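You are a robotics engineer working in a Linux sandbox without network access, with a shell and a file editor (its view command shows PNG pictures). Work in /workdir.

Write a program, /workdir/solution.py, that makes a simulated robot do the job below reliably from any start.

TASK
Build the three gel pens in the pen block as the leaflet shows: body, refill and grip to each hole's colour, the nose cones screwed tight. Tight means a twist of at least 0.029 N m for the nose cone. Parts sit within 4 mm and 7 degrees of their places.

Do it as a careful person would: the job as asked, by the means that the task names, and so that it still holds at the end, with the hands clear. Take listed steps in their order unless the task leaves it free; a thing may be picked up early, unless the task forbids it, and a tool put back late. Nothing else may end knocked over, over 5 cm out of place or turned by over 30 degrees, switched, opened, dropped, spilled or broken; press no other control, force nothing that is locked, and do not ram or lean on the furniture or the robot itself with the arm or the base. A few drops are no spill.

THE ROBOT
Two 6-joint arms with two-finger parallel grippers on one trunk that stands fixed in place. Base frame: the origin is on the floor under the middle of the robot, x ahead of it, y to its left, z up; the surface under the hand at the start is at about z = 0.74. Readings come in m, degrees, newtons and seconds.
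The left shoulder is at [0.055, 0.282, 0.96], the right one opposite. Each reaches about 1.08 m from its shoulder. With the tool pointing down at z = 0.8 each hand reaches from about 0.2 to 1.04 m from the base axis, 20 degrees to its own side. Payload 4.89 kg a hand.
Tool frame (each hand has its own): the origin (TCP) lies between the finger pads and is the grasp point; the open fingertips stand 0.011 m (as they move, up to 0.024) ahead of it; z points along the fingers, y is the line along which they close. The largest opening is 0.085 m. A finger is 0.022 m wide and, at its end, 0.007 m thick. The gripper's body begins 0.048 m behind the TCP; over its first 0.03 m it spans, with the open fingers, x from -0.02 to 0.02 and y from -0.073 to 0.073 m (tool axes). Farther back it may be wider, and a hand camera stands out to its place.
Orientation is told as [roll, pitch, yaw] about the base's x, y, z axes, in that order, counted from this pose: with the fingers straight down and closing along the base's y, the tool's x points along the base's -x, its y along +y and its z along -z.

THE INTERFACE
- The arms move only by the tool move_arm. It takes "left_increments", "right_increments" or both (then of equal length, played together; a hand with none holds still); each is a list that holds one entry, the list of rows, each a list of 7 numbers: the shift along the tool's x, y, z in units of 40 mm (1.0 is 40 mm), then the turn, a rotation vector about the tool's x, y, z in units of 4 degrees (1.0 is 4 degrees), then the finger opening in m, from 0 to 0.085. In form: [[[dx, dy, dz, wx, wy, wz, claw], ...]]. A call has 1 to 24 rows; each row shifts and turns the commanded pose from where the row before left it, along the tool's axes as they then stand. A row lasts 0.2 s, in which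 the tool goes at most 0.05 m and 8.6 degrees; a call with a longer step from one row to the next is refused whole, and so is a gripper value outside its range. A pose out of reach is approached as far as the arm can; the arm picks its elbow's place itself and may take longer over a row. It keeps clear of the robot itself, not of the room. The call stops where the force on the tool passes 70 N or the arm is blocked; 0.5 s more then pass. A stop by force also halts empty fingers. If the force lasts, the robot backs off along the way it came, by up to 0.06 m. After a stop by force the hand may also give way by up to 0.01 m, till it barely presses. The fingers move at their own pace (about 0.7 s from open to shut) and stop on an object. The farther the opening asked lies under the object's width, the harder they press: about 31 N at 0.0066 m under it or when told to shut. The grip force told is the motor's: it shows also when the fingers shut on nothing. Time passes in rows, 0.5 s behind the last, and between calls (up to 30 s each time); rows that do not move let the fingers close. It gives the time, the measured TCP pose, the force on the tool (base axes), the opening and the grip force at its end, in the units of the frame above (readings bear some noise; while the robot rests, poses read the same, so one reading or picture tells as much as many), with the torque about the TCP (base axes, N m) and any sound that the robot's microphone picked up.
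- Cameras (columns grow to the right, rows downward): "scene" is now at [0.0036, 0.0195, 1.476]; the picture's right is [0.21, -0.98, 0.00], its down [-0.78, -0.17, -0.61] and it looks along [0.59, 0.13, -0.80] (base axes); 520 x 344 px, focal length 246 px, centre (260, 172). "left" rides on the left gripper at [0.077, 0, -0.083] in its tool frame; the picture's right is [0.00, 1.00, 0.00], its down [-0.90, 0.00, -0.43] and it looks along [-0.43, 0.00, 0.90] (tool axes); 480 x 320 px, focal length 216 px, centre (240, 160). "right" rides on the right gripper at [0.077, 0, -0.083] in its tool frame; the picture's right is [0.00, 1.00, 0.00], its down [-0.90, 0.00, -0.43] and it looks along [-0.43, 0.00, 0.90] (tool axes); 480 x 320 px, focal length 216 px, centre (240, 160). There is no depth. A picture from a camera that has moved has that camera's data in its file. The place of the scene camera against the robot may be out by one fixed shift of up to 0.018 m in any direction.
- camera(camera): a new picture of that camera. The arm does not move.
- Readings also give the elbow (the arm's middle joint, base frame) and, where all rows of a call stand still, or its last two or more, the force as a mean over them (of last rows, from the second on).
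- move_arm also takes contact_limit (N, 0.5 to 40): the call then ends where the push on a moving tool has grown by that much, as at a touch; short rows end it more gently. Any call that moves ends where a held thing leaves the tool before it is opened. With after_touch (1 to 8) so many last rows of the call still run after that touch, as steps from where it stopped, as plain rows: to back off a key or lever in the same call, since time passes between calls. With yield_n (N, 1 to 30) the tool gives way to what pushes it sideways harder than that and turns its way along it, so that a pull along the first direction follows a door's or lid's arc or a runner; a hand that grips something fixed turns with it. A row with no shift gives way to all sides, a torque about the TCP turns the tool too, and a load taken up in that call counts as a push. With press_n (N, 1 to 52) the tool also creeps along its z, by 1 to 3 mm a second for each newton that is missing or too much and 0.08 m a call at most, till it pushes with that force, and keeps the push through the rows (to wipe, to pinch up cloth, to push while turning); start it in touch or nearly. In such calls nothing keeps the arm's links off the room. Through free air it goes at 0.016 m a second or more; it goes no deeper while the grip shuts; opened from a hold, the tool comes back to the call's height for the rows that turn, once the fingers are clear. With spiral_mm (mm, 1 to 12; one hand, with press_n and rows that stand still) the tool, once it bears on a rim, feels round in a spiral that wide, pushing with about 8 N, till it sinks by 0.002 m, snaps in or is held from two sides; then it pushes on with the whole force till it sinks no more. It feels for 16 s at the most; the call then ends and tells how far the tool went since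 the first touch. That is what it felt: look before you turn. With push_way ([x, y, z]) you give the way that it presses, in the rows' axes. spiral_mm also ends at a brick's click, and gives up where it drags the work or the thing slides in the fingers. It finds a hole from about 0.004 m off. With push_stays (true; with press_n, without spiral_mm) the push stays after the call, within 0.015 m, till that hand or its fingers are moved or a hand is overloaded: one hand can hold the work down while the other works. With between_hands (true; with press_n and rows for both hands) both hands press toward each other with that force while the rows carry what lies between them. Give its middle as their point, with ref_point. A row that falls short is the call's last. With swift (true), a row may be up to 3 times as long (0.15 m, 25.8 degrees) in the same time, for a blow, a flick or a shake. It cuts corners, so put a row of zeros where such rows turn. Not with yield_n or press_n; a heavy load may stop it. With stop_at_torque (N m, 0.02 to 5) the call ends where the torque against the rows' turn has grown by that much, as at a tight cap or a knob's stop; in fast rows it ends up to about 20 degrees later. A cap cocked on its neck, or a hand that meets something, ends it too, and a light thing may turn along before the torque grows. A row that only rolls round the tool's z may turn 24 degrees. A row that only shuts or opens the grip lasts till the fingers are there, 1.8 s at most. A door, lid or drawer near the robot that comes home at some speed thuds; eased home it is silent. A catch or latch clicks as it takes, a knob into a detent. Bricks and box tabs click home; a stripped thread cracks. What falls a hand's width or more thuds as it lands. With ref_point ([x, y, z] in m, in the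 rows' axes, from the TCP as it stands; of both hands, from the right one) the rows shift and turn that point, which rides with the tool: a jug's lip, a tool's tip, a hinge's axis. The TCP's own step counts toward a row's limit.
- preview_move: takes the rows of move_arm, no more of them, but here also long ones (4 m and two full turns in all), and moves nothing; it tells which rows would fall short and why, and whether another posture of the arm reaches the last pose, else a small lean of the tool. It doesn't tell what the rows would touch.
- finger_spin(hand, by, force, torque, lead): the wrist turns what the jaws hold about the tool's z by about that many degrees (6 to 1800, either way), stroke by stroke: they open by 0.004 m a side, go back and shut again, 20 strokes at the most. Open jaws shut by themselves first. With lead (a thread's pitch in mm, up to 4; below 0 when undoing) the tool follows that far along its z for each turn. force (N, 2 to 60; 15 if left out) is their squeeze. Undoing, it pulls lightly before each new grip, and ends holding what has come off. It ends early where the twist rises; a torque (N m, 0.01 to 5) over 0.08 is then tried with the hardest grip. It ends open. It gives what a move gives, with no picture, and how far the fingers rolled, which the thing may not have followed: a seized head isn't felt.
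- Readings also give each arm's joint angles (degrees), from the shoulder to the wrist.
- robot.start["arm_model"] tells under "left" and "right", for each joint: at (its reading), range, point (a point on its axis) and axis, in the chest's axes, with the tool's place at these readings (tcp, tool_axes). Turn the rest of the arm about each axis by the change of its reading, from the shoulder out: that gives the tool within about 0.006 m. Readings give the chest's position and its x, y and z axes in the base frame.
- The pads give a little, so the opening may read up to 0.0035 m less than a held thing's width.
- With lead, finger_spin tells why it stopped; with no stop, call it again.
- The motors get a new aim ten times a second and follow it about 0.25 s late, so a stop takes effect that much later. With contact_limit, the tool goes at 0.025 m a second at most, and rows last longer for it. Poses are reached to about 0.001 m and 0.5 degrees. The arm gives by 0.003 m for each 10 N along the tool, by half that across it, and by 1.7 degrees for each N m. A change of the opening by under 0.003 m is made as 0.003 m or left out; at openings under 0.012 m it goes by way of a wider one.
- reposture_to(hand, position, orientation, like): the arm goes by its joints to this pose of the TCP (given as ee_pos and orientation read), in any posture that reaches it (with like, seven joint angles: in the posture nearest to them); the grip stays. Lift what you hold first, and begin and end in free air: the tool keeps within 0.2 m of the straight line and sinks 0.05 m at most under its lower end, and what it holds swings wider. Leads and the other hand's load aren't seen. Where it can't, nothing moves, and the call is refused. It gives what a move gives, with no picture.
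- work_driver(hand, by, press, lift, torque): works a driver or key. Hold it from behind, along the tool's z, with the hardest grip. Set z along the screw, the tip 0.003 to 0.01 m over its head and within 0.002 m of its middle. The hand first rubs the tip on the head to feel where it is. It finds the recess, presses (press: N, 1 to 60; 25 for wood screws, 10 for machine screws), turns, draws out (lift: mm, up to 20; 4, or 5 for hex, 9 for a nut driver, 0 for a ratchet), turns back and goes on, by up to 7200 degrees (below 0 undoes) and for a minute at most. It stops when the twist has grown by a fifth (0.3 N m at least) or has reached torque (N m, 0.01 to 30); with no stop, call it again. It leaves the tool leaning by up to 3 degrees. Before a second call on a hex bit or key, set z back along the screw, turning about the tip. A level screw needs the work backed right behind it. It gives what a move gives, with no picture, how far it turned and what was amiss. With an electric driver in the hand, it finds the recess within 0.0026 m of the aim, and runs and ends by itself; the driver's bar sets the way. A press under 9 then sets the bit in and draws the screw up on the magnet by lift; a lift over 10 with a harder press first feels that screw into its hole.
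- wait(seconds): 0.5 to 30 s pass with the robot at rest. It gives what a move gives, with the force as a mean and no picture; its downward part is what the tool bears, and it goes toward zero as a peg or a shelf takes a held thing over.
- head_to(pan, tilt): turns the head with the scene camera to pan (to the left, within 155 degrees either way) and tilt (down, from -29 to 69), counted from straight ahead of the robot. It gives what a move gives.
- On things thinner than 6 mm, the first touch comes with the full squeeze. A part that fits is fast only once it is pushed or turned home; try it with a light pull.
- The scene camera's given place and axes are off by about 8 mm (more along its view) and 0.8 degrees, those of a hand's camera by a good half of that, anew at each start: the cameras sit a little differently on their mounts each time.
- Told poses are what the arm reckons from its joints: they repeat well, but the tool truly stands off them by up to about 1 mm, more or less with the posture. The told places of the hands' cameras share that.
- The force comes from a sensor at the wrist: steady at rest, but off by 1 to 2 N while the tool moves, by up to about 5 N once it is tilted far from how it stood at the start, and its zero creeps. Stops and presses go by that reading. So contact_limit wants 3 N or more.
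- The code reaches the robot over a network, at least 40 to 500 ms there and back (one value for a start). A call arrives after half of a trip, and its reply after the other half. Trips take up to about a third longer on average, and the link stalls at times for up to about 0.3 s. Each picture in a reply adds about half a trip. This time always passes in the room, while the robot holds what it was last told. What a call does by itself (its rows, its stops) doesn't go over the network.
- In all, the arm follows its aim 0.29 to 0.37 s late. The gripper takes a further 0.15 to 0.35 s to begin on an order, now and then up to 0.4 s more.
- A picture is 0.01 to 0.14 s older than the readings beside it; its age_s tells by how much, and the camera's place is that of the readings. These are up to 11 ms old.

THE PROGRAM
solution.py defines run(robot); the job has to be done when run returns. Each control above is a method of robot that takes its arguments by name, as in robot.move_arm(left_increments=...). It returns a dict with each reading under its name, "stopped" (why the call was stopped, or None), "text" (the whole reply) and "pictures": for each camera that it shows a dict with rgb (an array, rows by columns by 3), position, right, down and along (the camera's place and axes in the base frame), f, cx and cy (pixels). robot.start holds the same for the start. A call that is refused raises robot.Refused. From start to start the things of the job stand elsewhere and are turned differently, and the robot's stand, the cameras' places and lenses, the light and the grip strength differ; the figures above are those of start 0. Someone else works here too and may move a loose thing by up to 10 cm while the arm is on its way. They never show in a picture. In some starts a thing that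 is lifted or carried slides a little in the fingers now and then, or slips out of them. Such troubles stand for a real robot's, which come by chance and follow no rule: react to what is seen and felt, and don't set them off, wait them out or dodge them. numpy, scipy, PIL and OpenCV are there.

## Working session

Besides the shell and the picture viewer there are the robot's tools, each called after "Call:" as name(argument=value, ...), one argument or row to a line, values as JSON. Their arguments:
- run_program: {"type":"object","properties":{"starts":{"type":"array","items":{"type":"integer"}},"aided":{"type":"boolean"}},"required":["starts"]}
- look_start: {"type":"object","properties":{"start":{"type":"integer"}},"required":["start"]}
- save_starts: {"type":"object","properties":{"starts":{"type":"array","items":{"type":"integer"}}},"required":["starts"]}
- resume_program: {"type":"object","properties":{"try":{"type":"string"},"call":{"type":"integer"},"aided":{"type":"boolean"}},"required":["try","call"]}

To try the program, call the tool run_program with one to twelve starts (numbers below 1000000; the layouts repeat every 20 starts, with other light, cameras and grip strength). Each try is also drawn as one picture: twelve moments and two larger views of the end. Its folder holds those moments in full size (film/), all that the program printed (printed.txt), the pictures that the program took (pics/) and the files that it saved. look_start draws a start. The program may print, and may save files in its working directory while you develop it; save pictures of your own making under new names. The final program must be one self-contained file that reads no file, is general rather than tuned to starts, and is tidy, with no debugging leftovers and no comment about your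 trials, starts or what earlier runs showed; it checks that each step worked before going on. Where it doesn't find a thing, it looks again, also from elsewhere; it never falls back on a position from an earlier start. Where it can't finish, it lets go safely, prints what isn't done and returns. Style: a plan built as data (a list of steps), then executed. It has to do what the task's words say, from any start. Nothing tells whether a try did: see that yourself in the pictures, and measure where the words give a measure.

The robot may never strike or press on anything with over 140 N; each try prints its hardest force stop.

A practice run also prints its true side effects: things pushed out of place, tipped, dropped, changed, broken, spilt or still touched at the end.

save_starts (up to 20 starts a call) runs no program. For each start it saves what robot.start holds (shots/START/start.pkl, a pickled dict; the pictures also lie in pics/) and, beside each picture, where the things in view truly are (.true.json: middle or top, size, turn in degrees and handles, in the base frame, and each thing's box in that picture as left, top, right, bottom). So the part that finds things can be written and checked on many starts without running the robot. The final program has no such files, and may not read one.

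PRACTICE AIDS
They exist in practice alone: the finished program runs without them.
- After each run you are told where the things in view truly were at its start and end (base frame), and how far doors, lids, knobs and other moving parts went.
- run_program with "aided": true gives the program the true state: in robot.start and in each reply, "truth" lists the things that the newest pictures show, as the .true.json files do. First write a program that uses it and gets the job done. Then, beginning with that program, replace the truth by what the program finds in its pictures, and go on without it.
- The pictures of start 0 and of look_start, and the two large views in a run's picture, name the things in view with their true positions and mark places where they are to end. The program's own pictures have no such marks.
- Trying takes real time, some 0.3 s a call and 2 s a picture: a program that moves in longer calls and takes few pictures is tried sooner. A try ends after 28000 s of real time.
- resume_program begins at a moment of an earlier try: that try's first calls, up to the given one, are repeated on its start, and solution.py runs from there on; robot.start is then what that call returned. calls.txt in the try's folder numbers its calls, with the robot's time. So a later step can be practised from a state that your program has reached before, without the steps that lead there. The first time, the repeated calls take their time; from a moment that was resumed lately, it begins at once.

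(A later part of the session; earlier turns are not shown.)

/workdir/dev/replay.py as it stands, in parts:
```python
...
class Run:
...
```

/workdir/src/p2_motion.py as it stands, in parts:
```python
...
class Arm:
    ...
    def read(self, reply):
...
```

```bash
cd /workdir; cat dev/showlook.py; cat dev/debug.py | head -120; ls runs/030_start50 | head; ls runs/030_start50/pics | sed -n '150,175p'
```

```text
exec(open('/workdir/dev/replay.py').read())
tiles=[]
for a in sys.argv[1:]:
    r,n,*ix=a.split(':'); R=Run(r); L=[L for L in R.looks if L['n']<=int(n)][-1]
    for i in ix or [0]:
        im=R.pic(L['views'][int(i)][0])['rgb'][20:220,90:390]; tiles.append(cv2.resize(im,None,fx=1.6,fy=1.6,interpolation=cv2.INTER_CUBIC))
while len(tiles)%3: tiles.append(tiles[0]*0)
Image.fromarray(np.vstack([np.hstack(tiles[i:i+3]) for i in range(0,len(tiles),3)])).save('/workdir/view/look.png')


# ======== development only
import time as _time, traceback as _tb, pickle as _pk
np.set_printoptions(precision=1, suppress=True, linewidth=200)
_N = {BODY: 'gel pen body', REFILL: 'gel refill', GRIP: 'pen grip', CONE: 'nose cone'}
_CAP = 4200
class _Cut(BaseException): pass
class _Spy:
    def __init__(s, robot):
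        s.r = robot; s.start = robot.start; s.Refused = robot.Refused; s.truth = []; s.t = 0; s.n = 0; s.pics = 0; s.looks = []; s.step = ''; s.bad = 0
    def __getattr__(s, name):
        f = getattr(s.r, name)
        def call(**k):
            if s.t > _CAP or s.bad > 24: raise _Cut()
            s.n += 1; o = f(**k); s.t = o.get('t', s.t)
            if name == 'camera': s.pics += 1
            if o.get('truth'): s.truth = o['truth']
            txt = o.get('text', '')
            extra = [l for l in txt.split('\n') if 'sound' in l.lower() or 'first touch' in l or 'rolled' in l or 'twist' in l or 'out of reach' in l or 'heard' in l]
            if (o.get('stopped') or extra or 'spiral_mm' in k) and 'left_ee_pos' in o:
                h = 'left' if ('left_increments' in k or k.get('hand') == 'left') else 'right'
                st = str(o.get('stopped')); st = 'touch' if 'changed by' in st else 'sank' if 'sank' in st else st[:70]
                _log(f"   {name} {h} {np.array(o[h+'_ee_pos'])*1000} op={o[h+'_opening']} F={o[h+'_ft_force']} Mz={o[h+'_moment'][2]} stop={st} {[e[-130:] for e in extra]}")
            return o
        return call
_S = [None]
def _log(t): print(f"[{_S[0].n} p{_S[0].pics} {_S[0].t:.0f}s] {t}", flush=True)
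def _err(p):
    ts = [t for t in _S[0].truth if t['name'] == _N[p.kind]]
    if not ts: return ''
    t = min(ts, key=lambda t: dist(t['centre'], p.centre))
    return f"err {(p.centre - t['centre']) * 1000} truth tilt {t['tilt']}"
def _d(p): return f"{p.colour or ''} {p.kind.name} {(p.centre*1000)} tilt {p.tilt():.0f} hd {bearing(p.axis):.0f} sc {p.score:.2f}{' L'*p.leaning} {_err(p)}"
def _ser(o):
    if isinstance(o, Kind): return {'__k': KINDS.index(o)}
    if isinstance(o, (list, tuple)): return type(o)(_ser(x) for x in o)
    if isinstance(o, dict): return {k: _ser(v) for k, v in o.items()}
    if isinstance(o, (Bench, Stand, Part, Box, Arm, Chain, Eye)):
        return {'__c': type(o).__name__, **{k: _ser(v) for k, v in vars(o).items() if k not in ('robot', 'arm')}}
    return o.copy() if isinstance(o, np.ndarray) else o
def _wrap(owner, name, after=None, before=None):
    f = owner[name] if isinstance(owner, dict) else getattr(owner, name)
    def g(*a, **k):
        if before: _log(before(*a, **k))
        o = f(*a, **k)
        if after:
            t = after(o, *a, **k)
            if t: _log(t)
        return o
    if isinstance(owner, dict): owner[name] = g
    else: setattr(owner, name, g)
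def _meta(o, b, arm, *a): o.meta = (_S[0].pics, arm.position, arm.axes, arm.opening, _S[0].truth)
def _keep(o, b, arm, *a, **k):
    import sys
    _S[0].looks.append(dict(n=_S[0].n, step=_S[0].step, by=[sys._getframe(i).f_code.co_name for i in range(2, 8) if sys._getframe(i).f_code.co_name != 'g'],
        arm=arm.name, views=[v.meta for v in o], bench=_ser(b.bench), arms=_ser([b.left, b.right]), eye=_ser(b.eyes[arm])))
def _step(b, s, *a):
    if s != 'clear_hands': _S[0].step = ' '.join([s] + [getattr(x, 'name', x) for x in a])
    return f"== {s} {[getattr(x,'name',x) for x in a]} cpu {_time.process_time():.0f}"
def _bad(o, *a):
    if o: _S[0].bad += 1; return f"!!! {_S[0].step}: {o}"
_G = globals()
_wrap(Builder, 'view', _meta); _wrap(Builder, 'look', _keep)
_wrap(Builder, 'locate', lambda o, *a: ' located ' + _d(o))
_wrap(Builder, 'pick', lambda o, b, arm, *a: f'  picked op {arm.opening} sq {arm.squeeze}', lambda b, arm, p, g, l: f" pick {arm.name} at {g.position*1000} merit {g.merit:.2f} open {g.opening*1000:.0f} lean {np.degrees(np.arctan2(g.load.axis[0], -g.load.axis[2])):.0f} down {angle_between(g.axes[:,2],-UP):.0f} roll {np.degrees(np.arcsin(g.axes[2,1])):.0f} load {g.load.centre*1000}")
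_wrap(Builder, 'team_for', lambda o, *a: None if o and o[2] > 1.8 else f"  team {o and (o[0].name, round(float(o[2]),2))}")
_wrap(Builder, 'put_aside', None, lambda b, arm: ' put aside')
_wrap(Builder, 'search', None, lambda b, k, c: f' search {k.name} {c}')
_wrap(Builder, 'survey', lambda o, b, m, *a, **k: f" survey {m[:2]*1000}: " + ', '.join(f"{(p.colour or '')[:2]}{p.kind.name[0]} {p.score:.2f}" for p in b.bench.loose))
_wrap(Builder, 'hold', lambda o, b, h, p: f"  hold {h.name} of {len(p)} best {p[0][2]:.2f} toward {bearing(h.axes[:,2]):.0f} pitch {angle_between(h.axes[:,2],-UP):.0f} op {h.opening} F {h.force}")
def _st(b, c):
    s = b.seat(BODY, c).centre
    return [(t['name'].split()[-1], round(t['centre'][2]*1000), *np.round((s - t['centre'])[:2]*1000).astype(int).tolist(), t['tilt']) for t in _S[0].truth if t['name'] in _N.values() and flat_dist(t['centre'], s) < .008]
_wrap(Bench, 'shows', lambda o, b, k, c, v, bl: f"  shows {k.name} n{len(v)} {o} {_st(b, c)}" + (f" rise {b.grip_rise(c, v, bl)*1000:.1f}" if k is GRIP else ''))
_wrap(Builder, 'close_from_above', lambda o, b, *a: f"  closed {o[0].name} at {o[0].position*1000} op {o[0].opening}")
_wrap(Builder, 'insert', lambda o, b, w, c: f"  inserted bottom {b.held(w).point(-w.load.kind.half)*1000} op {w.opening}", lambda b, w, c: f"  insert {w.name} at {w.position*1000} seat {b.bench.seat(w.load.kind, c).point(-w.load.kind.half)*1000} deepest {deepest(w.load)*1000:.1f}")
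_wrap(_G, 'fit_held', lambda o, p, pads, *a: f"  held moved {pads[1].T@(o.centre-p.centre)*1000} turned {angle_between(o.axis,p.axis):.1f} sc {o.score:.2f} {_err(o)} | assumed {_err(p)[:22]}")
_wrap(Bench, 'follow', lambda o, b, s, v: f"  {s.name} moved {o*1000:.0f}" if o > .003 else None)
_wrap(Block, 'fit_rings', lambda o, b, v, calibrate=False: f"  rings {o:.2f} n{len(v)} {b.pose[:2]*1000} bias {v[0].eye.arm.bias*1000}" if calibrate or o > .4 else None)
_wrap(_G, 'attempt', _bad, _step)
_run = run
def run(robot):
    import sys
    _S[0] = _Spy(robot); out = sys.stdout; sys.stdout = open('log.txt', 'w')
    try: _run(_S[0])
    except (Exception, _Cut): _tb.print_exc(file=sys.stdout, limit=-3)
    sys.stdout.close(); sys.stdout = out
    _pk.dump(_S[0].looks, open('looks.pkl', 'wb'))
    L = open('log.txt').read().strip().split('\n')
    print(len([l for l in L if '!!!' in l or 'Trying again' in l]), 'troubles;', L[-1][:120], '; last:', _S[0].step)
calls.txt
film
film.png
log.txt
looks.pkl
pics
printed.txt
solution.py
1188_left.png
1190_left.json
1190_left.png
1212_right.json
1212_right.png
1214_right.json
1214_right.png
1216_right.json
1216_right.png
1219_right.json
1219_right.png
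1221_right.json
1221_right.png
1224_right.json
1224_right.png
1227_right.json
1227_right.png
1229_right.json
1229_right.png
1231_right.json
1231_right.png
1233_right.json
1233_right.png
1235_right.json
1235_right.png
1237_right.json
```

```bash
cd /workdir; grep -hE 'located .* refill .*tilt (8|9)[0-9] |held moved.*truth tilt 1[0-9][0-9]' runs/02[7-9]_*/log.txt runs/030_*/log.txt | cut -c1-200; grep -lE 'located .* refill .*tilt (8|9)[0-9] ' runs/*/log.txt
```

```text
[649 p123 1649s]  located pink refill [ 528.3 -145.5  752.8] tilt 90 hd 145 sc 1.04 err [-0.7  1.5 -0.2] truth tilt 90
[663 p126 1693s]  located pink refill [ 526.5 -146.4  752.8] tilt 90 hd 144 sc 1.06 err [-2.5  0.6 -0.2] truth tilt 90
[676 p129 1735s]  located pink refill [ 525.7 -145.4  752.8] tilt 90 hd 144 sc 1.07 err [-3.3  1.6 -0.2] truth tilt 90
[689 p132 1781s]  located pink refill [ 525.9 -146.6  752.8] tilt 90 hd 144 sc 1.07 err [-3.1  0.4 -0.2] truth tilt 90
[702 p135 1821s]  located pink refill [ 525.9 -144.9  752.8] tilt 90 hd 145 sc 1.08 err [-3.1  2.1 -0.2] truth tilt 90
[311 p87 813s]  located teal refill [545.6  39.  742.8] tilt 90 hd 163 sc 1.23 err [-4.4  1.  -0.2] truth tilt 90
[326 p93 856s]  located teal refill [561.8  34.1 742.8] tilt 90 hd -17 sc 1.29 err [11.8 -3.9 -0.2] truth tilt 90
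[364 p108 959s]  located teal refill [564.1  33.1 742.8] tilt 90 hd -16 sc 1.28 err [14.1 -4.9 -0.2] truth tilt 90
[386 p117 1016s]  located teal refill [564.5  32.9 742.8] tilt 90 hd -17 sc 1.25 err [14.5 -5.1 -0.2] truth tilt 90
[550 p153 1458s]   held moved [ 1.   0.3 -0.6] turned 1.6 sc 1.07 err [-0.3 -0.5 -0.4] truth tilt 180 | assumed err [ 0.9 -0.8 -0.4] t
[327 p84 1015s]  located teal refill [733.7 136.6 742.8] tilt 90 hd 71 sc 1.39 err [ 0.7  1.6 -0.2] truth tilt 90
[347 p87 1077s]  located teal refill [730.2 137.7 742.8] tilt 90 hd 71 sc 1.39 err [ 0.2  0.7 -0.2] truth tilt 90
[369 p90 1147s]  located teal refill [725.8 137.7 742.8] tilt 90 hd 71 sc 1.37 err [-0.2 -0.3 -0.2] truth tilt 90
[391 p93 1221s]  located teal refill [730.9 138.2 742.8] tilt 90 hd 71 sc 1.40 err [ 0.9  1.2 -0.2] truth tilt 90
[411 p96 1287s]  located teal refill [733.  135.7 742.8] tilt 90 hd 74 sc 1.38 err [-0.   0.7 -0.2] truth tilt 90
[492 p110 1533s]   held moved [-0.8  0.2  0.1] turned 1.4 sc 1.19 err [-0.5  0.9 -0.3] truth tilt 179 | assumed err [-0.7  1.2  0.5] t
[290 p74 846s]  located pink refill [ 552.5 -119.9  752.8] tilt 90 hd 121 sc 1.04 err [-0.5  3.1 -0.2] truth tilt 90
[300 p77 900s]  located pink refill [ 554.1 -122.6  752.8] tilt 90 hd 120 sc 1.04 err [ 1.1  0.4 -0.2] truth tilt 90
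[316 p80 959s]  located pink refill [ 554.1 -122.4  752.8] tilt 90 hd 120 sc 1.06 err [ 1.1  0.6 -0.2] truth tilt 90
[333 p83 1019s]  located pink refill [ 554.3 -122.8  752.8] tilt 90 hd 120 sc 1.04 err [ 1.3  0.2 -0.2] truth tilt 90
[351 p86 1084s]  located pink refill [ 553.3 -121.1  752.8] tilt 90 hd 121 sc 1.02 err [ 0.3  1.9 -0.2] truth tilt 90
[391 p97 1224s]  located teal refill [544.6  87.4 742.8] tilt 90 hd 95 sc 1.14 err [-0.4  1.4 -0.2] truth tilt 90
[413 p100 1283s]  located teal refill [359.1   0.8 742.8] tilt 90 hd -60 sc 1.41 err [ 0.1 -1.2 -0.2] truth tilt 90
[923 p197 2909s]  located pink refill [ 552.3 -119.9  752.8] tilt 90 hd 121 sc 1.04 err [-1.7  3.1 -0.2] truth tilt 90
[945 p200 2975s]  located pink refill [358.4 -98.5 742.8] tilt 90 hd -60 sc 1.33 err [ 0.4 -1.5 -0.2] truth tilt 90
[367 p95 1023s]  located purple refill [513.9 131.1 742.8] tilt 90 hd 114 sc 1.50 err [-1.1  0.1 -0.2] truth tilt 90
[424 p110 1240s]  located purple refill [415.  141.9 742.8] tilt 90 hd 116 sc 1.48 err [-1.   1.9 -0.2] truth tilt 90
[659 p187 1970s]   held moved [ 1.9  0.6 -0.2] turned 0.6 sc 1.03 err [-0.3  0.2 -0.9] truth tilt 180 | assumed err [ 1.5 -0.5 -0.1] t
[1009 p263 3120s]  located teal refill [547.4  10.9 752.8] tilt 90 hd -179 sc 1.24 err [-2.6 -0.1 -0.2] truth tilt 90
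[313 p79 983s]  located teal refill [713.1 104.3 742.8] tilt 90 hd 106 sc 1.24 err [ 0.1 -0.7 -0.2] truth tilt 90
[419 p98 1301s]   held moved [-1.1  1.   0.2] turned 3.6 sc 1.14 err [ 0.5 -0.1  0.6] truth tilt 178 | assumed err [-0.4  0.2  1.7] t
[531 p125 1693s]   held moved [-0.5 -1.7  0.7] turned 0.7 sc 1.11 err [-1.  -1.5 -0.3] truth tilt 180 | assumed err [-0.4  0.3 -0.6] t
[302 p79 836s]  located teal refill [660.6  52.7 742.8] tilt 90 hd 116 sc 1.46 err [-2.4  1.7 -0.2] truth tilt 90
[292 p79 810s]  located teal refill [607.7  32.1 742.8] tilt 90 hd -120 sc 1.22 err [ -9.3 -12.9  -0.2] truth tilt 90
[310 p82 868s]   held moved [-1.6  0.1  1. ] turned 0.3 sc 0.95 err [-1.   1.  16.3] truth tilt 180 | assumed err [-1.9 -0.  15. ] t
[374 p90 1100s]   held moved [ 3.3  0.3 -0.1] turned 2.2 sc 1.08 err [-1.  -0.4 -0.5] truth tilt 177 | assumed err [-0.8 -0.7 -3.8] t
[479 p113 1387s]   held moved [ 0.2  0.7 -0.6] turned 0.1 sc 1.09 err [-1.2 -0.2 -0.1] truth tilt 180 | assumed err [-0.3  0.2 -0. ] t
[525 p121 1525s]   held moved [-0.9  2.2  0.7] turned 2.6 sc 0.90 err [ 1.7  0.3 -0.1] truth tilt 180 | assumed err [-0.5  0.4  1. ] t
runs/029_start40/log.txt
runs/029_start46/log.txt
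runs/029_start47/log.txt
runs/030_start40/log.txt
runs/030_start42/log.txt
runs/030_start45/log.txt
runs/030_start46/log.txt
runs/030_start47/log.txt
runs/030_start49/log.txt
runs/030_start50/log.txt
```

```bash
cd /workdir; export OMP_NUM_THREADS=1 OPENBLAS_NUM_THREADS=1; cat dev/replay.py; python3 dev/showlook.py 030_start50:292:0:1:2 030_start50:310:0:1:2 030_start50:328:0:1 030_start50:372:0
```

```text
import sys; sys.path.insert(0,'/workdir/dev'); from lib import *
import json,os,types
from PIL import Image
G=src(1,2,3,4,5,6); globals().update({k:v for k,v in G.items() if not k.startswith('__')})
np.set_printoptions(precision=1,suppress=True,linewidth=200)
NAME={'body':'gel pen body','refill':'gel refill','grip':'pen grip','nose cone':'nose cone'}
def de(o):
    if isinstance(o,dict):
        if '__k' in o: return KINDS[o['__k']]
        if '__c' in o:
            x=G[o['__c']].__new__(G[o['__c']]); x.__dict__.update({k:de(v) for k,v in o.items() if k!='__c'}); return x
        return {k:de(v) for k,v in o.items()}
    if isinstance(o,(list,tuple)): return type(o)(de(x) for x in o)
    return o
class Run:
    def __init__(s,name):
        s.name=name; s.dir=f'/workdir/runs/{name}'; s.looks=pickle.load(open(s.dir+'/looks.pkl','rb'))
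        s.files=sorted(glob.glob(s.dir+'/pics/*.png'),key=lambda f:int(os.path.basename(f).split('_')[0]))
    def pic(s,n):
        f=s.files[n+2]; d=json.load(open(f[:-4]+'.json')); d['rgb']=np.array(Image.open(f).convert('RGB')); return d
    def get(s,L):
        B=Builder.__new__(Builder); B.bench=de(L['bench']); B.left,B.right=de(L['arms']); arm=getattr(B,L['arm']); eye=de(L['eye']); eye.arm=arm; B.eyes={arm:eye}; vs=[]
        for n,p,a,o,t in L['views']:
            arm.position,arm.axes,arm.opening=p,a,o; pic=s.pic(n); v=B.view(arm,pic); v.rgb=pic['rgb']; v.truth=t; vs.append(v)
        return B,arm,vs
def truths(vs,name):
    o={}
    for v in vs:
        for t in v.truth:
            if t['name']==name: o[tuple(t['centre'])]=t
    return list(o.values())
Stand.seen_close=True
```

View /workdir/view/look.png

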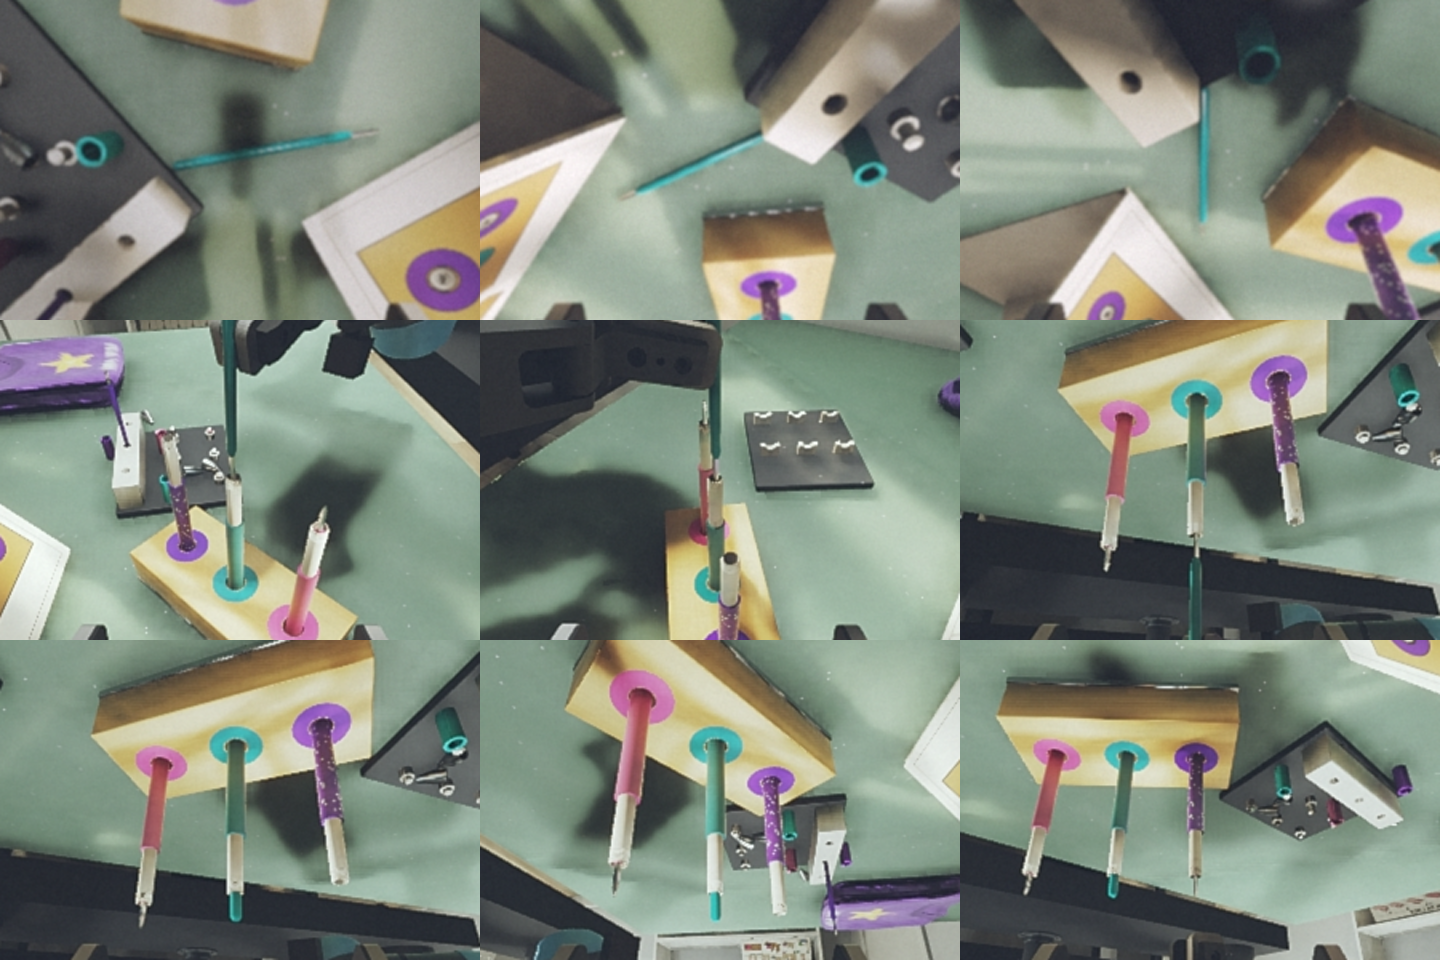

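```bash
cd /workdir; cat src/p5_choices.py
```

```text
# ---------------------------------------------------------------- choosing poses

NECK_TOP, HOLE_MOUTH = 0.884, 0.782
# Per kind: the stations at which the pads may end below, the span that they can grip, and a full grip's length.
GRIPPING = {BODY: ((-0.028, -0.018, -0.008), (-0.059, 0.032), 0.022),
            REFILL: ((0.0, 0.012), (-0.05, 0.0375), 0.022),
            GRIP: ((-0.007, -0.002, 0.002, 0.006), (-0.014, 0.014), 0.013),
            CONE: ((-0.0118,), (-0.011, -0.005), 0.006)}


@dataclass
class Grasp:
    """A pose of the open hand round a part, and how the part then lies in the tool's axes."""
    position: np.ndarray
    axes: np.ndarray
    opening: float
    load: Part
    merit: float = 0.0


def pad_span(load, shift=0.0):
    """The stations between which a held part's axis runs over the pads."""
    tip = fingertip(2 * max(load.kind.radii))
    centre = (load.centre + shift * np.cross(load.axis, (0, 1, 0)))[::2]
    ends = (np.array([[-PAD_HALF_WIDTH, tip - PAD_LENGTH], [PAD_HALF_WIDTH, tip]]) - centre) / (load.axis[::2] + 1e-9)
    return ends.min(0).max(), ends.max(0).min()


def holds(part):
    """Ways to have a part between the pads so that it can go onto a pen, each with its merit."""
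    lower_ends, (low, high), full = GRIPPING[part.kind]
    if part.kind is CONE and part.tilt() < 30:
        lower_ends = (0.0013 - CONE.half,)
    tip = np.array([0, 0, fingertip(2 * max(part.kind.radii))])
    offsets, doubt, least_cover = np.arange(-0.02, 0.0201, 0.002), 0.002, 0.5 * full
    if part.lies_flat():    # the pads' lowest corner passes the axis only as far as the ground allows
        offsets, doubt, least_cover = max(part.kind.radii) - np.array([0.0007, 0.0017]), 0.0, 0.003
    for lean, offset, lower_end in product(range(-90, 91, 15), offsets, lower_ends):
        axis = attitude(0, lean).T @ UP
        if part.lies_flat():
            offset = np.sign(axis[0]) * (PAD_HALF_WIDTH * abs(axis[2]) - offset)
        load = replace(part, centre=tip + offset * np.cross(axis, (0, 1, 0)), axis=axis)
        load.centre = load.centre + (pad_span(load)[0] - lower_end) * axis
        spans = np.array([pad_span(load, shift) for shift in (-doubt, 0, doubt)])
        cover = (np.minimum(spans[:, 1], high) - np.maximum(spans[:, 0], low)).min()
        if cover > least_cover:
            wander = np.abs(spans[:, 0] - lower_end).max() * (part.kind is CONE)
            off_middle = abs(load.point(np.clip(spans[1].mean(), low, high))[0])
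            insecure = 0.8 * (part.kind is CONE and abs(lean) > 60)
            yield load, 1.5 * min(cover / full, 1) - 150 * wander - 25 * off_middle - 0.5 * (lean / 90) ** 2 - insecure


def aligned(load, axis, spins):
    """Tool axes that bring a held part onto an axis, turned about it by each of the spins."""
    return turn(np.radians(spins)[:, None] * axis) @ frame_along(axis) @ frame_along(load.axis).T


def pen_grasps(part):
    """Grasps of a part from which it can go straight onto a pen."""
    grasps = []
    for (load, merit), sign in product(holds(part), (1, -1) if part.kind is GRIP else (1,)):
        for axes in aligned(load, sign * part.axis, np.arange(0, 360, 15)):
            if axes[2, 2] < -0.4:
                merit_here = merit - 0.5 * (angle_between(axes[:, 2], -UP) / 90) ** 2 - 0.8 * abs(axes[2, 1])
                grasps.append(Grasp(part.centre - axes @ load.centre, axes, 2 * max(part.kind.radii), load, merit_here))
    return grasps


def any_grasps(part):
    """Grasps that serve to lift a part out of a tight place: across it, end to end or in between."""
    grasps, kind = [], part.kind
    for yaw, pitch in product(bearing(part.axis) + np.arange(0, 360, 15), range(-45, 46, 15)):
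        axes = attitude(yaw, pitch)
        endwise = abs(part.axis @ axes[:, 1])
        if kind.is_long and endwise > 0.1:
            continue
        width = 2 * (endwise * kind.half + np.sqrt(max(1 - endwise ** 2, 0)) * max(kind.radii))
        middle = part.point(-0.004 * (kind is CONE) * (1 - endwise)) + 0.007 * abs(part.axis[2]) * (kind is GRIP) * UP
        askew = np.sin(2 * np.arccos(min(endwise / max(np.hypot(*part.axis[:2]), 0.3), 1)))
        stations = np.arange(0.006 - kind.half, 0.058 if kind is BODY else 0.035, 0.008) if kind.is_long else (0,)
        asides = (-0.008, 0, 0.008) if kind.is_long else (-0.008, -0.004, 0, 0.004, 0.008)
        for station, aside, depth in product(stations, asides, (0.0005, 0.002, 0.004, 0.007)):
            position = middle + station * part.axis - axes @ (aside, 0, fingertip(width) - depth)
            merit = (1 + 150 * min(depth, 0.004) - 50 * abs(aside) - 8 * abs(station)
                     - 1.2 * askew - 0.3 * endwise - 0.3 * abs(pitch) / 45)
            grasps.append(Grasp(position, axes, width, part.moved(-axes.T @ position, axes.T), merit))
    return grasps


def best_grasp(arm, grasps, boxes, least_gap, least_merit=-np.inf):
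    """The best grasp that the arm reaches from above with room round the fingers, or None."""
    grasps = sorted(grasps, key=lambda grasp: -grasp.merit)
    positions, axes, widths = columns((grasp.position, grasp.axes, round(grasp.opening, 3)) for grasp in grasps)
    tips = positions[:, None] + lattice((-0.011, 0.011), (-0.008, 0, 0.008), 0.024) @ axes.transpose(0, 2, 1)
    hopeful = clearance(np.concatenate([tips, np.zeros((len(grasps), 6, 1))], 2), boxes) > least_gap - 0.001
    order = np.flatnonzero(hopeful & (arm.chain.inverse(positions, axes)[1] > 4))[:3000]
    best = None
    for chunk in np.array_split(order, len(order) // 100 + 1):
        if not len(chunk) or grasps[chunk[0]].merit + 1.6 < least_merit:
            break
        for width, slack in product(np.unique(widths[chunk]), (0.009, 0.005)):
            left = chunk[widths[chunk] == width]
            gaps = np.full(len(left), 0.003)
            for opening, lift in ((width + slack, 0), (width, 0), (width + slack, 0.012), (width + slack, 0.04)):
                gaps = np.minimum(gaps, arm.room(positions[left] + lift * UP, axes[left], opening, boxes)[0])
                left, gaps = left[gaps > least_gap], gaps[gaps > least_gap]
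            for i, gap in zip(left, gaps):
                if grasps[i].merit + 350 * gap + 70 * slack > least_merit:
                    least_merit = grasps[i].merit + 350 * gap + 70 * slack
                    best = replace(grasps[i], opening=width + slack, merit=least_merit)
    return best


def resting_places(arm, spots, boxes):
    """Poses in which the arm can lay its load down at the spots, those first from which it is likely taken up well."""
    load, pads = arm.load, hand_balls(arm.opening)
    tilts = sorted((attitude(0, pitch) for pitch in range(-65, 66, 5)),
                   key=lambda tilt: abs(angle_between(tilt @ load.axis, UP) - load.kind.lying_tilt) + 20 * tilt[2, 2])
    if not load.kind.is_long and arm.axes[2, 2] < -0.5:
        tilts = [arm.axes] + tilts
    for tilt, spot in product(tilts[:3], spots):
        axes = np.array([yawed(yaw) @ tilt for yaw in range(0, 360, 20)])
        positions = spot - (axes @ load.centre) * (1, 1, 0)
        lowest = min(gap_below(load.kind, load.moved(positions[0], axes[0]).pose()[None], [])[0],
                     (pads[:, :3] @ tilt[2] - pads[:, 3]).min() - 0.0005)
        positions = positions - (lowest - 0.0005) * UP
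        merits = ease(*arm.room(positions + 0.03 * UP, axes, arm.opening + 0.012, boxes, load))
        retakes = np.array([attitude(bearing(-axis), -45) for axis in axes @ load.axis])
        merits += ease(*arm.room(spot + 0.012 * UP - 0.03 * retakes[:, :, 2], retakes, 0.026, boxes[1:])).clip(0)
        yield from ((positions[i], axes[i]) for i in np.argsort(-merits)[::5] if merits[i] > 0.5)


def rim_height(kind):
    return HOLE_MOUTH if kind is BODY else NECK_TOP


def tool_position(load, axes, seat, bottom):
    """Where the TCP is when the held part is on the pen's axis with its lower end at a height."""
    return at_height(seat.centre, bottom + load.kind.half) - axes @ load.centre


def deepest(load):
    """The height of a part's lower end when the hand has taken it as far as it can."""
    kind = load.kind
    if kind is REFILL:
        return NECK_TOP - kind.half - pad_span(load)[0]
    return kind.seat - kind.half + THREAD_DEPTH * (kind is CONE)


def hover_height(kind):
    return {BODY: HOLE_MOUTH + 0.02, REFILL: NECK_TOP + 0.015}.get(kind, NECK_TOP + 0.03)


def screwing_position(body):
    """Where the TCP is when the fingertips take the nose cone's rim, just above the grip."""
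    return body.point(GRIP.seat + GRIP.half + 0.0018 - BODY.seat + fingertip(0.013))


def ease(gaps, spare):
    """A merit for room round an arm and in its joints; below 0 where there is too little."""
    return np.where((gaps > 0.0025) & (spare > 2), 50 * np.minimum(gaps, 0.02) + np.minimum(spare, 25) / 25, -9)


def seatings(arm, load, seat, boxes):
    """Tool axes in which the arm can put a held part on the pen, the best first, with their merits.

    A part that is already upright in the hand keeps its turn if it can."""
    axes = aligned(load, seat.axis, np.arange(0, 360, 15))
    bonus = np.zeros(len(axes))
    if arm.load is not None and angle_between(arm.aim_axes @ load.axis, seat.axis) < 30:
        off = np.cross(arm.aim_axes @ load.axis, seat.axis)
        axes = np.vstack([axes, [turn(unit(off) * np.arcsin(np.linalg.norm(off))) @ arm.aim_axes]])
        bonus = np.append(bonus, 2 if flat_dist(arm.aim, seat.centre) < 0.06 else 0.2)
    width = 2 * max(load.kind.radii)
    merits = np.min([ease(*arm.room(tool_position(load, axes, seat, bottom) + lift * UP, axes, opening, boxes))
                     for bottom, lift, opening in ((deepest(load), 0, width + 0.012), (deepest(load), 0.06, width + 0.012),
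                                                   (hover_height(load.kind), 0.01, width))], 0)
    return [(axes[i], merits[i] + bonus[i]) for i in np.argsort(-merits - bonus) if merits[i] > 0]


HOLD_OPENING, HOLD_APPROACH = 0.026, 0.06


def side_holds(body):
    """Poses in which a hand holds a standing body from the side, with merits yet to be cut down."""
    turns = product(range(0, 360, 10), (-66, -58, -50, -42, 42, 50, 58, 66, 74))
    axes = [attitude(yaw, pitch) for yaw, pitch in turns]
    return [(body.point(0.002) - turned @ (0, 0, 0.012), turned, np.inf) for turned in axes]


def clear_holds(arm, holds, boxes):
    """The holds that the arm can reach into past the boxes, the best first."""
    for back in (0, HOLD_APPROACH, HOLD_APPROACH / 2):
        if holds:
            positions, axes, merits = columns(holds)
            merits = np.minimum(merits, ease(*arm.room(positions - back * axes[:, :, 2], axes, HOLD_OPENING, boxes)))
            holds = [(positions[i], axes[i], merits[i]) for i in np.argsort(-merits) if merits[i] > 0]
    return holds


@dataclass
class Teamwork:
    """The working hand's axes on a pen, and the poses in which the other hand can hold the body meanwhile."""
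    axes: np.ndarray
    holds: list
    merit: float


def viewpoints(arm, marks, distance, place, slant, boxes, blockers):
    """Poses that show the marks at a place in the arm's picture, with their lines of sight and their costs."""
    target = marks.mean(0)
    axes = np.array([attitude(yaw, pitch) for yaw in range(-180, 180, 20) for pitch in range(-55, 96, 15)])
    sights = axes @ unit(CAMERA_ALONG + place[0] * np.array([0, 1, 0]) + place[1] * np.array([-0.9, 0, -0.43]))
    slants = np.degrees(np.arccos(-sights[:, 2]))
    axes, sights = (array[(slants >= slant[0]) & (slants <= slant[1])] for array in (axes, sights))
    cameras = target - distance * sights
    positions = cameras - axes @ CAMERA_AT
    gaps, spare = arm.room(positions, axes, WIDE, boxes)
    hidden = np.array([np.any([box.hides(marks, camera) for box in blockers], 0).mean() for camera in cameras])
    shade = np.linalg.norm((positions - 0.08 * axes[:, :, 2] - target)[:, :2], axis=1)
    good = (gaps > 0.018) & (spare > 6)
    return positions[good], axes[good], sights[good], (2 * hidden + 0.5 * ramp(shade, 0.12, 0.04))[good]
```

```bash
cd /workdir; sed -n '1,135p' src/p3_view.py
```

```text
# ---------------------------------------------------------------- pictures

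COLOURS = ("pink", "teal", "purple")
HUES = {"pink": (22, 22, 0.22), "purple": (66, 22, 0.22), "teal": (176, 24, 0.25),
        "wood": (-68, 36, 0.14), "mat": (-140, 42, 0.10)}
MAT_TINT = np.array([-0.09, -0.08])


def sample(image, pixels):
    """The image at fractional pixel places; not a number outside it."""
    flat = pixels.reshape(-1, 2).astype(np.float32) - 0.5
    padded = np.vstack([flat, np.zeros((-len(flat) % 256, 2), np.float32)]).reshape(-1, 256, 2)
    found = cv2.remap(image, padded, None, cv2.INTER_LINEAR, borderMode=cv2.BORDER_CONSTANT, borderValue=(np.nan,) * 4)
    return found.reshape(-1, *image.shape[2:])[:len(flat)].reshape(*pixels.shape[:-1], *image.shape[2:])


def blur(image, sigma):
    return cv2.GaussianBlur(np.float32(image), (0, 0), sigma)


def ramp(value, low, high):
    return np.clip((value - low) / (high - low), 0, 1)


def lattice(xs, ys, z):
    return np.array([[x, y, z] for x in xs for y in ys], float)


def circle(count):
    angles = np.linspace(0, 2 * np.pi, count, endpoint=False)
    return np.column_stack([np.cos(angles), np.sin(angles), np.zeros(count)])


class Eye:
    """A camera: how it is off on its mount, and what grey looks like in it."""

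    def __init__(self, name, arm=None):
        self.name, self.arm, self.lens, self.grey = name, arm, np.zeros(6), None


class View:
    """A picture with its camera. In its maps, what the robot hides is not a number."""

    def __init__(self, picture, eye, robot_boxes=()):
        self.eye = eye
        self.told = np.array(picture["position"], float)
        self.told_axes = Rotation.from_matrix(
            np.column_stack([picture["right"], picture["down"], picture["along"]])).as_matrix()
        self.focal, self.middle = float(picture["f"]), np.array([picture["cx"], picture["cy"]], float)
        self.settle()
        rgb = np.asarray(picture["rgb"])
        self.size = rgb.shape[:2]
        self.blind = np.where(self.cover(robot_boxes, 3), np.nan, 0).astype(np.float32)
        tone = np.log(blur(rgb, 0.6) + 25)
        smooth = np.log(blur(rgb, 0.9) + 12)
        tint = smooth[..., [0, 2]] - smooth[..., 1:2] + self.blind[..., None]
        if eye.grey is None:
            table = lattice(np.arange(0.35, 0.7, 0.01), np.arange(-0.4, 0.5, 0.01), TABLE)
            eye.grey = np.nanmedian(sample(np.ascontiguousarray(tint), self.project(table)), 0) - MAT_TINT
        self.tint = np.float32(tint - eye.grey)
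        self.maps = {"tone": tone + self.blind[..., None], "light": tone.mean(2) + self.blind,
                     "yellow": self.tint[..., 0] / 2 - self.tint[..., 1], "odd": self.blind}
        strength = np.hypot(self.tint[..., 0], self.tint[..., 1])
        hue = np.degrees(np.arctan2(self.tint[..., 1], self.tint[..., 0]))
        for name, (middle, width, full) in HUES.items():
            off = np.abs((hue - middle + 180) % 360 - 180)
            self.maps[name] = np.float32(ramp(strength, full / 4, full) * ramp(off, width + 4, width - 8))
        self.maps["vivid"] = sum(self.maps[name] for name in COLOURS)

    def settle(self, lens=None):
        """Puts the camera where it truly sits on its mount."""
        bias = np.zeros(3) if self.eye.arm is None else self.eye.arm.bias
        lens = self.eye.lens if lens is None else lens
        self.position, self.axes = self.told - bias + self.told_axes @ lens[:3], self.told_axes @ turn(lens[3:])

    def project(self, points):
        local = (points - self.position) @ self.axes
        return self.middle + self.focal * local[..., :2] / np.maximum(local[..., 2:], 0.01)

    def at(self, name, points):
        return sample(self.maps[name], self.project(points))

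    def cover(self, boxes, margin=0):
        """The pixels that the boxes take up."""
        mask = np.zeros(self.size, np.uint8)
        for box in boxes:
            corners = box.corners()
            if ((corners - self.position) @ self.axes[:, 2]).max() > 0.01:
                cv2.fillConvexPoly(mask, cv2.convexHull(np.int32(8 * (self.project(corners) - 0.5))), 1, shift=3)
        return cv2.dilate(mask, np.ones((2 * margin + 1,) * 2, np.uint8)) > 0

    def mark_odd(self, plates, clutter):
        """Maps what differs from the bare mat or plate around it."""
        tops = [replace(box, centre=box.centre + box.half[2] * UP, half=box.half * (1, 1, 0)) for box in plates]
        ground = np.uint8(1 + self.cover(plates) + self.cover(tops)) * ~self.cover(clutter) * ~np.isnan(self.blind)
        looks = np.nan_to_num(np.dstack([0.55 * self.maps["light"], self.tint]))
        reach = 0.011 * self.focal / (self.position[2] - TABLE)
        odd = np.full(self.size, np.nan, np.float32)
        for label in (1, 2, 3):
            inside = cv2.erode(np.uint8(ground == label), np.ones((4, 4), np.uint8), anchor=(2, 2)) > 0
            inside = cv2.erode(np.uint8(inside), np.ones((2, 2), np.uint8), anchor=(0, 0)) > 0
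            weight = np.float32(inside)
            for _ in range(3):
                small = cv2.resize(np.dstack([looks * weight[..., None], weight]), None, fx=0.25, fy=0.25,
                                   interpolation=cv2.INTER_AREA)
                usual = cv2.resize(blur(small, reach / 4), self.size[::-1])
                off = np.linalg.norm(looks - usual[..., :3] / (usual[..., 3:] + 1e-6), axis=2)
                weight = np.float32(inside / (1 + (off / 0.05) ** 4))
            odd[inside] = ramp(off, 0.025, 0.11)[inside]
        self.maps["odd"] = odd


# ---------------------------------------------------------------- the things that stand on the table

BLOCK_TOP, RING_RADIUS, HOLE_PITCH = 0.7811, 0.01763, 0.055
PLATE_TOP, ROW_PITCH = 0.75, 0.045
ROW = np.array([-ROW_PITCH, 0, ROW_PITCH])
LEAFLET_LEAN, LEAFLET_HALF = np.array([0.134, 0, 0.265]), 0.21


class Stand:
    """A thing that stands flat on the table, with its pose as x, y and yaw in radians."""
    half, top, yaws = None, PLATE_TOP, range(0, 360, 12)
    least, sure = 1.2, 2.0
    rim_cues = (("mat", 1.0), ("light", 1.0))

    def __init__(self):
        self.pose = None
        self.seen_close = False     # whether a hand's camera has ever measured it
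        self.found = False          # whether the last look for it succeeded

    def local_boxes(self):
        return [slab((-self.half[0], -self.half[1], TABLE), (*self.half, self.top))]
```

```bash
cd /workdir; export OMP_NUM_THREADS=1 OPENBLAS_NUM_THREADS=1; cat > dev/t_dir.py <<'E'
exec(open('/workdir/dev/replay.py').read())
import re
# collect looks that show lying or held refills, with truth
out=[]
for r in sorted(os.listdir('/workdir/runs')):
    if not re.match(r'0(29|30)_',r) or not os.path.exists(f'/workdir/runs/{r}/looks.pkl'): continue
    R=Run(r)
    for L in R.looks:
        if 'refill' not in L['step'] and 'clear' not in L['step']: continue
        ts=[t for v in L['views'] for t in v[4] if t['name']=='gel refill' and 60<t['tilt']<120]
        if ts: out.append((r,L['n'],L['by'][:2],len(L['views']),ts[-1]))
for o in out: print(o[:4],{k:o[4][k] for k in o[4] if k not in('box','name','size')})
E
python3 dev/t_dir.py | cut -c1-250 | head -70
```

```text
('029_start40', 642, ['survey', 'search'], 5) {'centre': [0.529, -0.147, 0.753], 'yaw': 54.0, 'tilt': 90, 'foot_top_z': [0.749, 0.756]}
('029_start40', 649, ['locate', 'fetch'], 3) {'centre': [0.529, -0.147, 0.753], 'yaw': 54.0, 'tilt': 90, 'foot_top_z': [0.749, 0.756]}
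('029_start40', 663, ['locate', 'fetch'], 3) {'centre': [0.529, -0.147, 0.753], 'yaw': 54.0, 'tilt': 90, 'foot_top_z': [0.749, 0.756]}
('029_start40', 676, ['locate', 'fetch'], 3) {'centre': [0.529, -0.147, 0.753], 'yaw': 54.0, 'tilt': 90, 'foot_top_z': [0.749, 0.756]}
('029_start40', 689, ['locate', 'fetch'], 3) {'centre': [0.529, -0.147, 0.753], 'yaw': 54.0, 'tilt': 90, 'foot_top_z': [0.749, 0.756]}
('029_start40', 702, ['locate', 'fetch'], 3) {'centre': [0.529, -0.147, 0.753], 'yaw': 54.0, 'tilt': 90, 'foot_top_z': [0.749, 0.756]}
('029_start40', 716, ['locate', 'fetch'], 3) {'centre': [0.529, -0.147, 0.753], 'yaw': 54.0, 'tilt': 90, 'foot_top_z': [0.749, 0.756]}
('029_start40', 732, ['sight_pen', 'line_up'], 3) {'centre': [0.529, -0.147, 0.753], 'yaw': 54.0, 'tilt': 90, 'foot_top_z': [0.749, 0.756]}
('029_start40', 750, ['sight_pen', 'mount'], 2) {'centre': [0.529, -0.147, 0.753], 'yaw': 54.0, 'tilt': 90, 'foot_top_z': [0.749, 0.756]}
('029_start46', 304, ['survey', 'search'], 5) {'centre': [0.55, 0.038, 0.743], 'yaw': 73.0, 'tilt': 90, 'foot_top_z': [0.739, 0.747]}
('029_start46', 311, ['locate', 'fetch'], 3) {'centre': [0.55, 0.038, 0.743], 'yaw': 73.0, 'tilt': 90, 'foot_top_z': [0.739, 0.747]}
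('029_start46', 320, ['locate', 'fetch'], 3) {'centre': [0.55, 0.038, 0.743], 'yaw': 73.0, 'tilt': 90, 'foot_top_z': [0.739, 0.747]}
('029_start46', 326, ['locate', 'fetch'], 3) {'centre': [0.55, 0.038, 0.743], 'yaw': 73.0, 'tilt': 90, 'foot_top_z': [0.739, 0.747]}
('029_start46', 335, ['locate', 'fetch'], 3) {'centre': [0.55, 0.038, 0.743], 'yaw': 73.0, 'tilt': 90, 'foot_top_z': [0.739, 0.747]}
('029_start46', 342, ['locate', 'fetch'], 3) {'centre': [0.55, 0.038, 0.743], 'yaw': 73.0, 'tilt': 90, 'foot_top_z': [0.739, 0.747]}
('029_start46', 348, ['locate', 'fetch'], 3) {'centre': [0.55, 0.038, 0.743], 'yaw': 73.0, 'tilt': 90, 'foot_top_z': [0.739, 0.747]}
('029_start46', 355, ['locate', 'fetch'], 3) {'centre': [0.55, 0.038, 0.743], 'yaw': 73.0, 'tilt': 90, 'foot_top_z': [0.739, 0.747]}
('029_start46', 364, ['locate', 'fetch'], 3) {'centre': [0.55, 0.038, 0.743], 'yaw': 73.0, 'tilt': 90, 'foot_top_z': [0.739, 0.747]}
('029_start46', 373, ['locate', 'fetch'], 3) {'centre': [0.55, 0.038, 0.743], 'yaw': 73.0, 'tilt': 90, 'foot_top_z': [0.739, 0.747]}
('029_start46', 380, ['locate', 'fetch'], 3) {'centre': [0.55, 0.038, 0.743], 'yaw': 73.0, 'tilt': 90, 'foot_top_z': [0.739, 0.747]}
('029_start46', 386, ['locate', 'fetch'], 3) {'centre': [0.55, 0.038, 0.743], 'yaw': 73.0, 'tilt': 90, 'foot_top_z': [0.739, 0.747]}
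('029_start46', 396, ['locate', 'fetch'], 3) {'centre': [0.55, 0.038, 0.743], 'yaw': 73.0, 'tilt': 90, 'foot_top_z': [0.739, 0.747]}
('029_start46', 410, ['sight_pen', 'line_up'], 3) {'centre': [0.55, 0.038, 0.743], 'yaw': 73.0, 'tilt': 90, 'foot_top_z': [0.739, 0.747]}
('029_start46', 428, ['sight_pen', 'mount'], 2) {'centre': [0.55, 0.038, 0.743], 'yaw': 73.0, 'tilt': 90, 'foot_top_z': [0.739, 0.747]}
('029_start47', 318, ['survey', 'search'], 5) {'centre': [0.733, 0.135, 0.743], 'yaw': -19.0, 'tilt': 90, 'foot_top_z': [0.739, 0.747]}
('029_start47', 327, ['locate', 'fetch'], 3) {'centre': [0.733, 0.135, 0.743], 'yaw': -19.0, 'tilt': 90, 'foot_top_z': [0.739, 0.747]}
('029_start47', 347, ['locate', 'fetch'], 3) {'centre': [0.73, 0.137, 0.743], 'yaw': 161.0, 'tilt': 90, 'foot_top_z': [0.739, 0.747]}
('029_start47', 369, ['locate', 'fetch'], 3) {'centre': [0.726, 0.138, 0.743], 'yaw': 161.0, 'tilt': 90, 'foot_top_z': [0.739, 0.747]}
('029_start47', 391, ['locate', 'fetch'], 3) {'centre': [0.73, 0.137, 0.743], 'yaw': 161.0, 'tilt': 90, 'foot_top_z': [0.739, 0.746]}
('029_start47', 411, ['locate', 'fetch'], 3) {'centre': [0.733, 0.135, 0.743], 'yaw': 164.0, 'tilt': 90, 'foot_top_z': [0.739, 0.747]}
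('029_start47', 430, ['locate', 'fetch'], 3) {'centre': [0.742, 0.133, 0.743], 'yaw': -17.0, 'tilt': 90, 'foot_top_z': [0.739, 0.747]}
('029_start47', 447, ['sight_pen', 'line_up'], 3) {'centre': [0.742, 0.133, 0.743], 'yaw': -17.0, 'tilt': 90, 'foot_top_z': [0.739, 0.747]}
('029_start47', 466, ['sight_pen', 'mount'], 2) {'centre': [0.742, 0.133, 0.743], 'yaw': -17.0, 'tilt': 90, 'foot_top_z': [0.739, 0.747]}
('030_start40', 281, ['survey', 'search'], 5) {'centre': [0.553, -0.123, 0.753], 'yaw': 31.0, 'tilt': 90, 'foot_top_z': [0.749, 0.756]}
('030_start40', 290, ['locate', 'fetch'], 3) {'centre': [0.553, -0.123, 0.753], 'yaw': 31.0, 'tilt': 90, 'foot_top_z': [0.749, 0.756]}
('030_start40', 300, ['locate', 'fetch'], 3) {'centre': [0.553, -0.123, 0.753], 'yaw': 31.0, 'tilt': 90, 'foot_top_z': [0.749, 0.756]}
('030_start40', 316, ['locate', 'fetch'], 3) {'centre': [0.553, -0.123, 0.753], 'yaw': 31.0, 'tilt': 90, 'foot_top_z': [0.749, 0.756]}
('030_start40', 333, ['locate', 'fetch'], 3) {'centre': [0.553, -0.123, 0.753], 'yaw': 31.0, 'tilt': 90, 'foot_top_z': [0.749, 0.756]}
('030_start40', 351, ['locate', 'fetch'], 3) {'centre': [0.553, -0.123, 0.753], 'yaw': 31.0, 'tilt': 90, 'foot_top_z': [0.749, 0.756]}
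('030_start40', 360, ['locate', 'fetch'], 3) {'centre': [0.553, -0.123, 0.753], 'yaw': 31.0, 'tilt': 90, 'foot_top_z': [0.749, 0.756]}
('030_start40', 385, ['survey', 'search'], 5) {'centre': [0.545, 0.086, 0.743], 'yaw': -175.0, 'tilt': 90, 'foot_top_z': [0.739, 0.747]}
('030_start40', 391, ['locate', 'fetch'], 3) {'centre': [0.545, 0.086, 0.743], 'yaw': -175.0, 'tilt': 90, 'foot_top_z': [0.739, 0.747]}
('030_start40', 413, ['locate', 'fetch'], 3) {'centre': [0.359, 0.002, 0.743], 'yaw': 30.0, 'tilt': 90, 'foot_top_z': [0.739, 0.747]}
('030_start40', 430, ['sight_pen', 'line_up'], 3) {'centre': [0.553, -0.123, 0.753], 'yaw': 31.0, 'tilt': 90, 'foot_top_z': [0.749, 0.756]}
('030_start40', 449, ['sight_pen', 'mount'], 2) {'centre': [0.553, -0.123, 0.753], 'yaw': 31.0, 'tilt': 90, 'foot_top_z': [0.749, 0.756]}
('030_start40', 457, ['locate', 'fetch'], 3) {'centre': [0.553, -0.123, 0.753], 'yaw': 31.0, 'tilt': 90, 'foot_top_z': [0.749, 0.756]}
('030_start40', 470, ['sight_pen', 'line_up'], 3) {'centre': [0.553, -0.123, 0.753], 'yaw': 31.0, 'tilt': 90, 'foot_top_z': [0.749, 0.756]}
('030_start40', 491, ['sight_pen', 'mount'], 2) {'centre': [0.553, -0.123, 0.753], 'yaw': 31.0, 'tilt': 90, 'foot_top_z': [0.749, 0.756]}
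('030_start40', 923, ['locate', 'fetch'], 3) {'centre': [0.554, -0.123, 0.753], 'yaw': 31.0, 'tilt': 90, 'foot_top_z': [0.749, 0.756]}
('030_start40', 945, ['locate', 'fetch'], 3) {'centre': [0.358, -0.097, 0.743], 'yaw': -150.0, 'tilt': 90, 'foot_top_z': [0.739, 0.746]}
('030_start42', 360, ['survey', 'search'], 5) {'centre': [0.515, 0.131, 0.743], 'yaw': 24.0, 'tilt': 90, 'foot_top_z': [0.739, 0.746]}
('030_start42', 367, ['locate', 'fetch'], 3) {'centre': [0.515, 0.131, 0.743], 'yaw': 24.0, 'tilt': 90, 'foot_top_z': [0.739, 0.746]}
('030_start45', 416, ['survey', 'search'], 5) {'centre': [0.416, 0.14, 0.743], 'yaw': -154.0, 'tilt': 90, 'foot_top_z': [0.739, 0.747]}
('030_start45', 424, ['locate', 'fetch'], 3) {'centre': [0.416, 0.14, 0.743], 'yaw': -154.0, 'tilt': 90, 'foot_top_z': [0.739, 0.747]}
('030_start46', 987, ['survey', 'search'], 5) {'centre': [0.55, 0.011, 0.753], 'yaw': 91.0, 'tilt': 90, 'foot_top_z': [0.749, 0.756]}
('030_start46', 1002, ['survey', 'search'], 5) {'centre': [0.55, 0.011, 0.753], 'yaw': 91.0, 'tilt': 90, 'foot_top_z': [0.749, 0.756]}
('030_start46', 1009, ['locate', 'fetch'], 3) {'centre': [0.55, 0.011, 0.753], 'yaw': 91.0, 'tilt': 90, 'foot_top_z': [0.749, 0.756]}
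('030_start47', 304, ['survey', 'search'], 5) {'centre': [0.713, 0.105, 0.743], 'yaw': -164.0, 'tilt': 90, 'foot_top_z': [0.739, 0.746]}
('030_start47', 313, ['locate', 'fetch'], 3) {'centre': [0.713, 0.105, 0.743], 'yaw': -164.0, 'tilt': 90, 'foot_top_z': [0.739, 0.746]}
('030_start49', 293, ['survey', 'search'], 5) {'centre': [0.663, 0.051, 0.743], 'yaw': 26.0, 'tilt': 90, 'foot_top_z': [0.739, 0.746]}
('030_start49', 302, ['locate', 'fetch'], 3) {'centre': [0.663, 0.051, 0.743], 'yaw': 26.0, 'tilt': 90, 'foot_top_z': [0.739, 0.746]}
('030_start50', 283, ['survey', 'search'], 5) {'centre': [0.617, 0.045, 0.743], 'yaw': 150.0, 'tilt': 90, 'foot_top_z': [0.739, 0.746]}
('030_start50', 292, ['locate', 'fetch'], 3) {'centre': [0.617, 0.045, 0.743], 'yaw': 150.0, 'tilt': 90, 'foot_top_z': [0.739, 0.746]}
```

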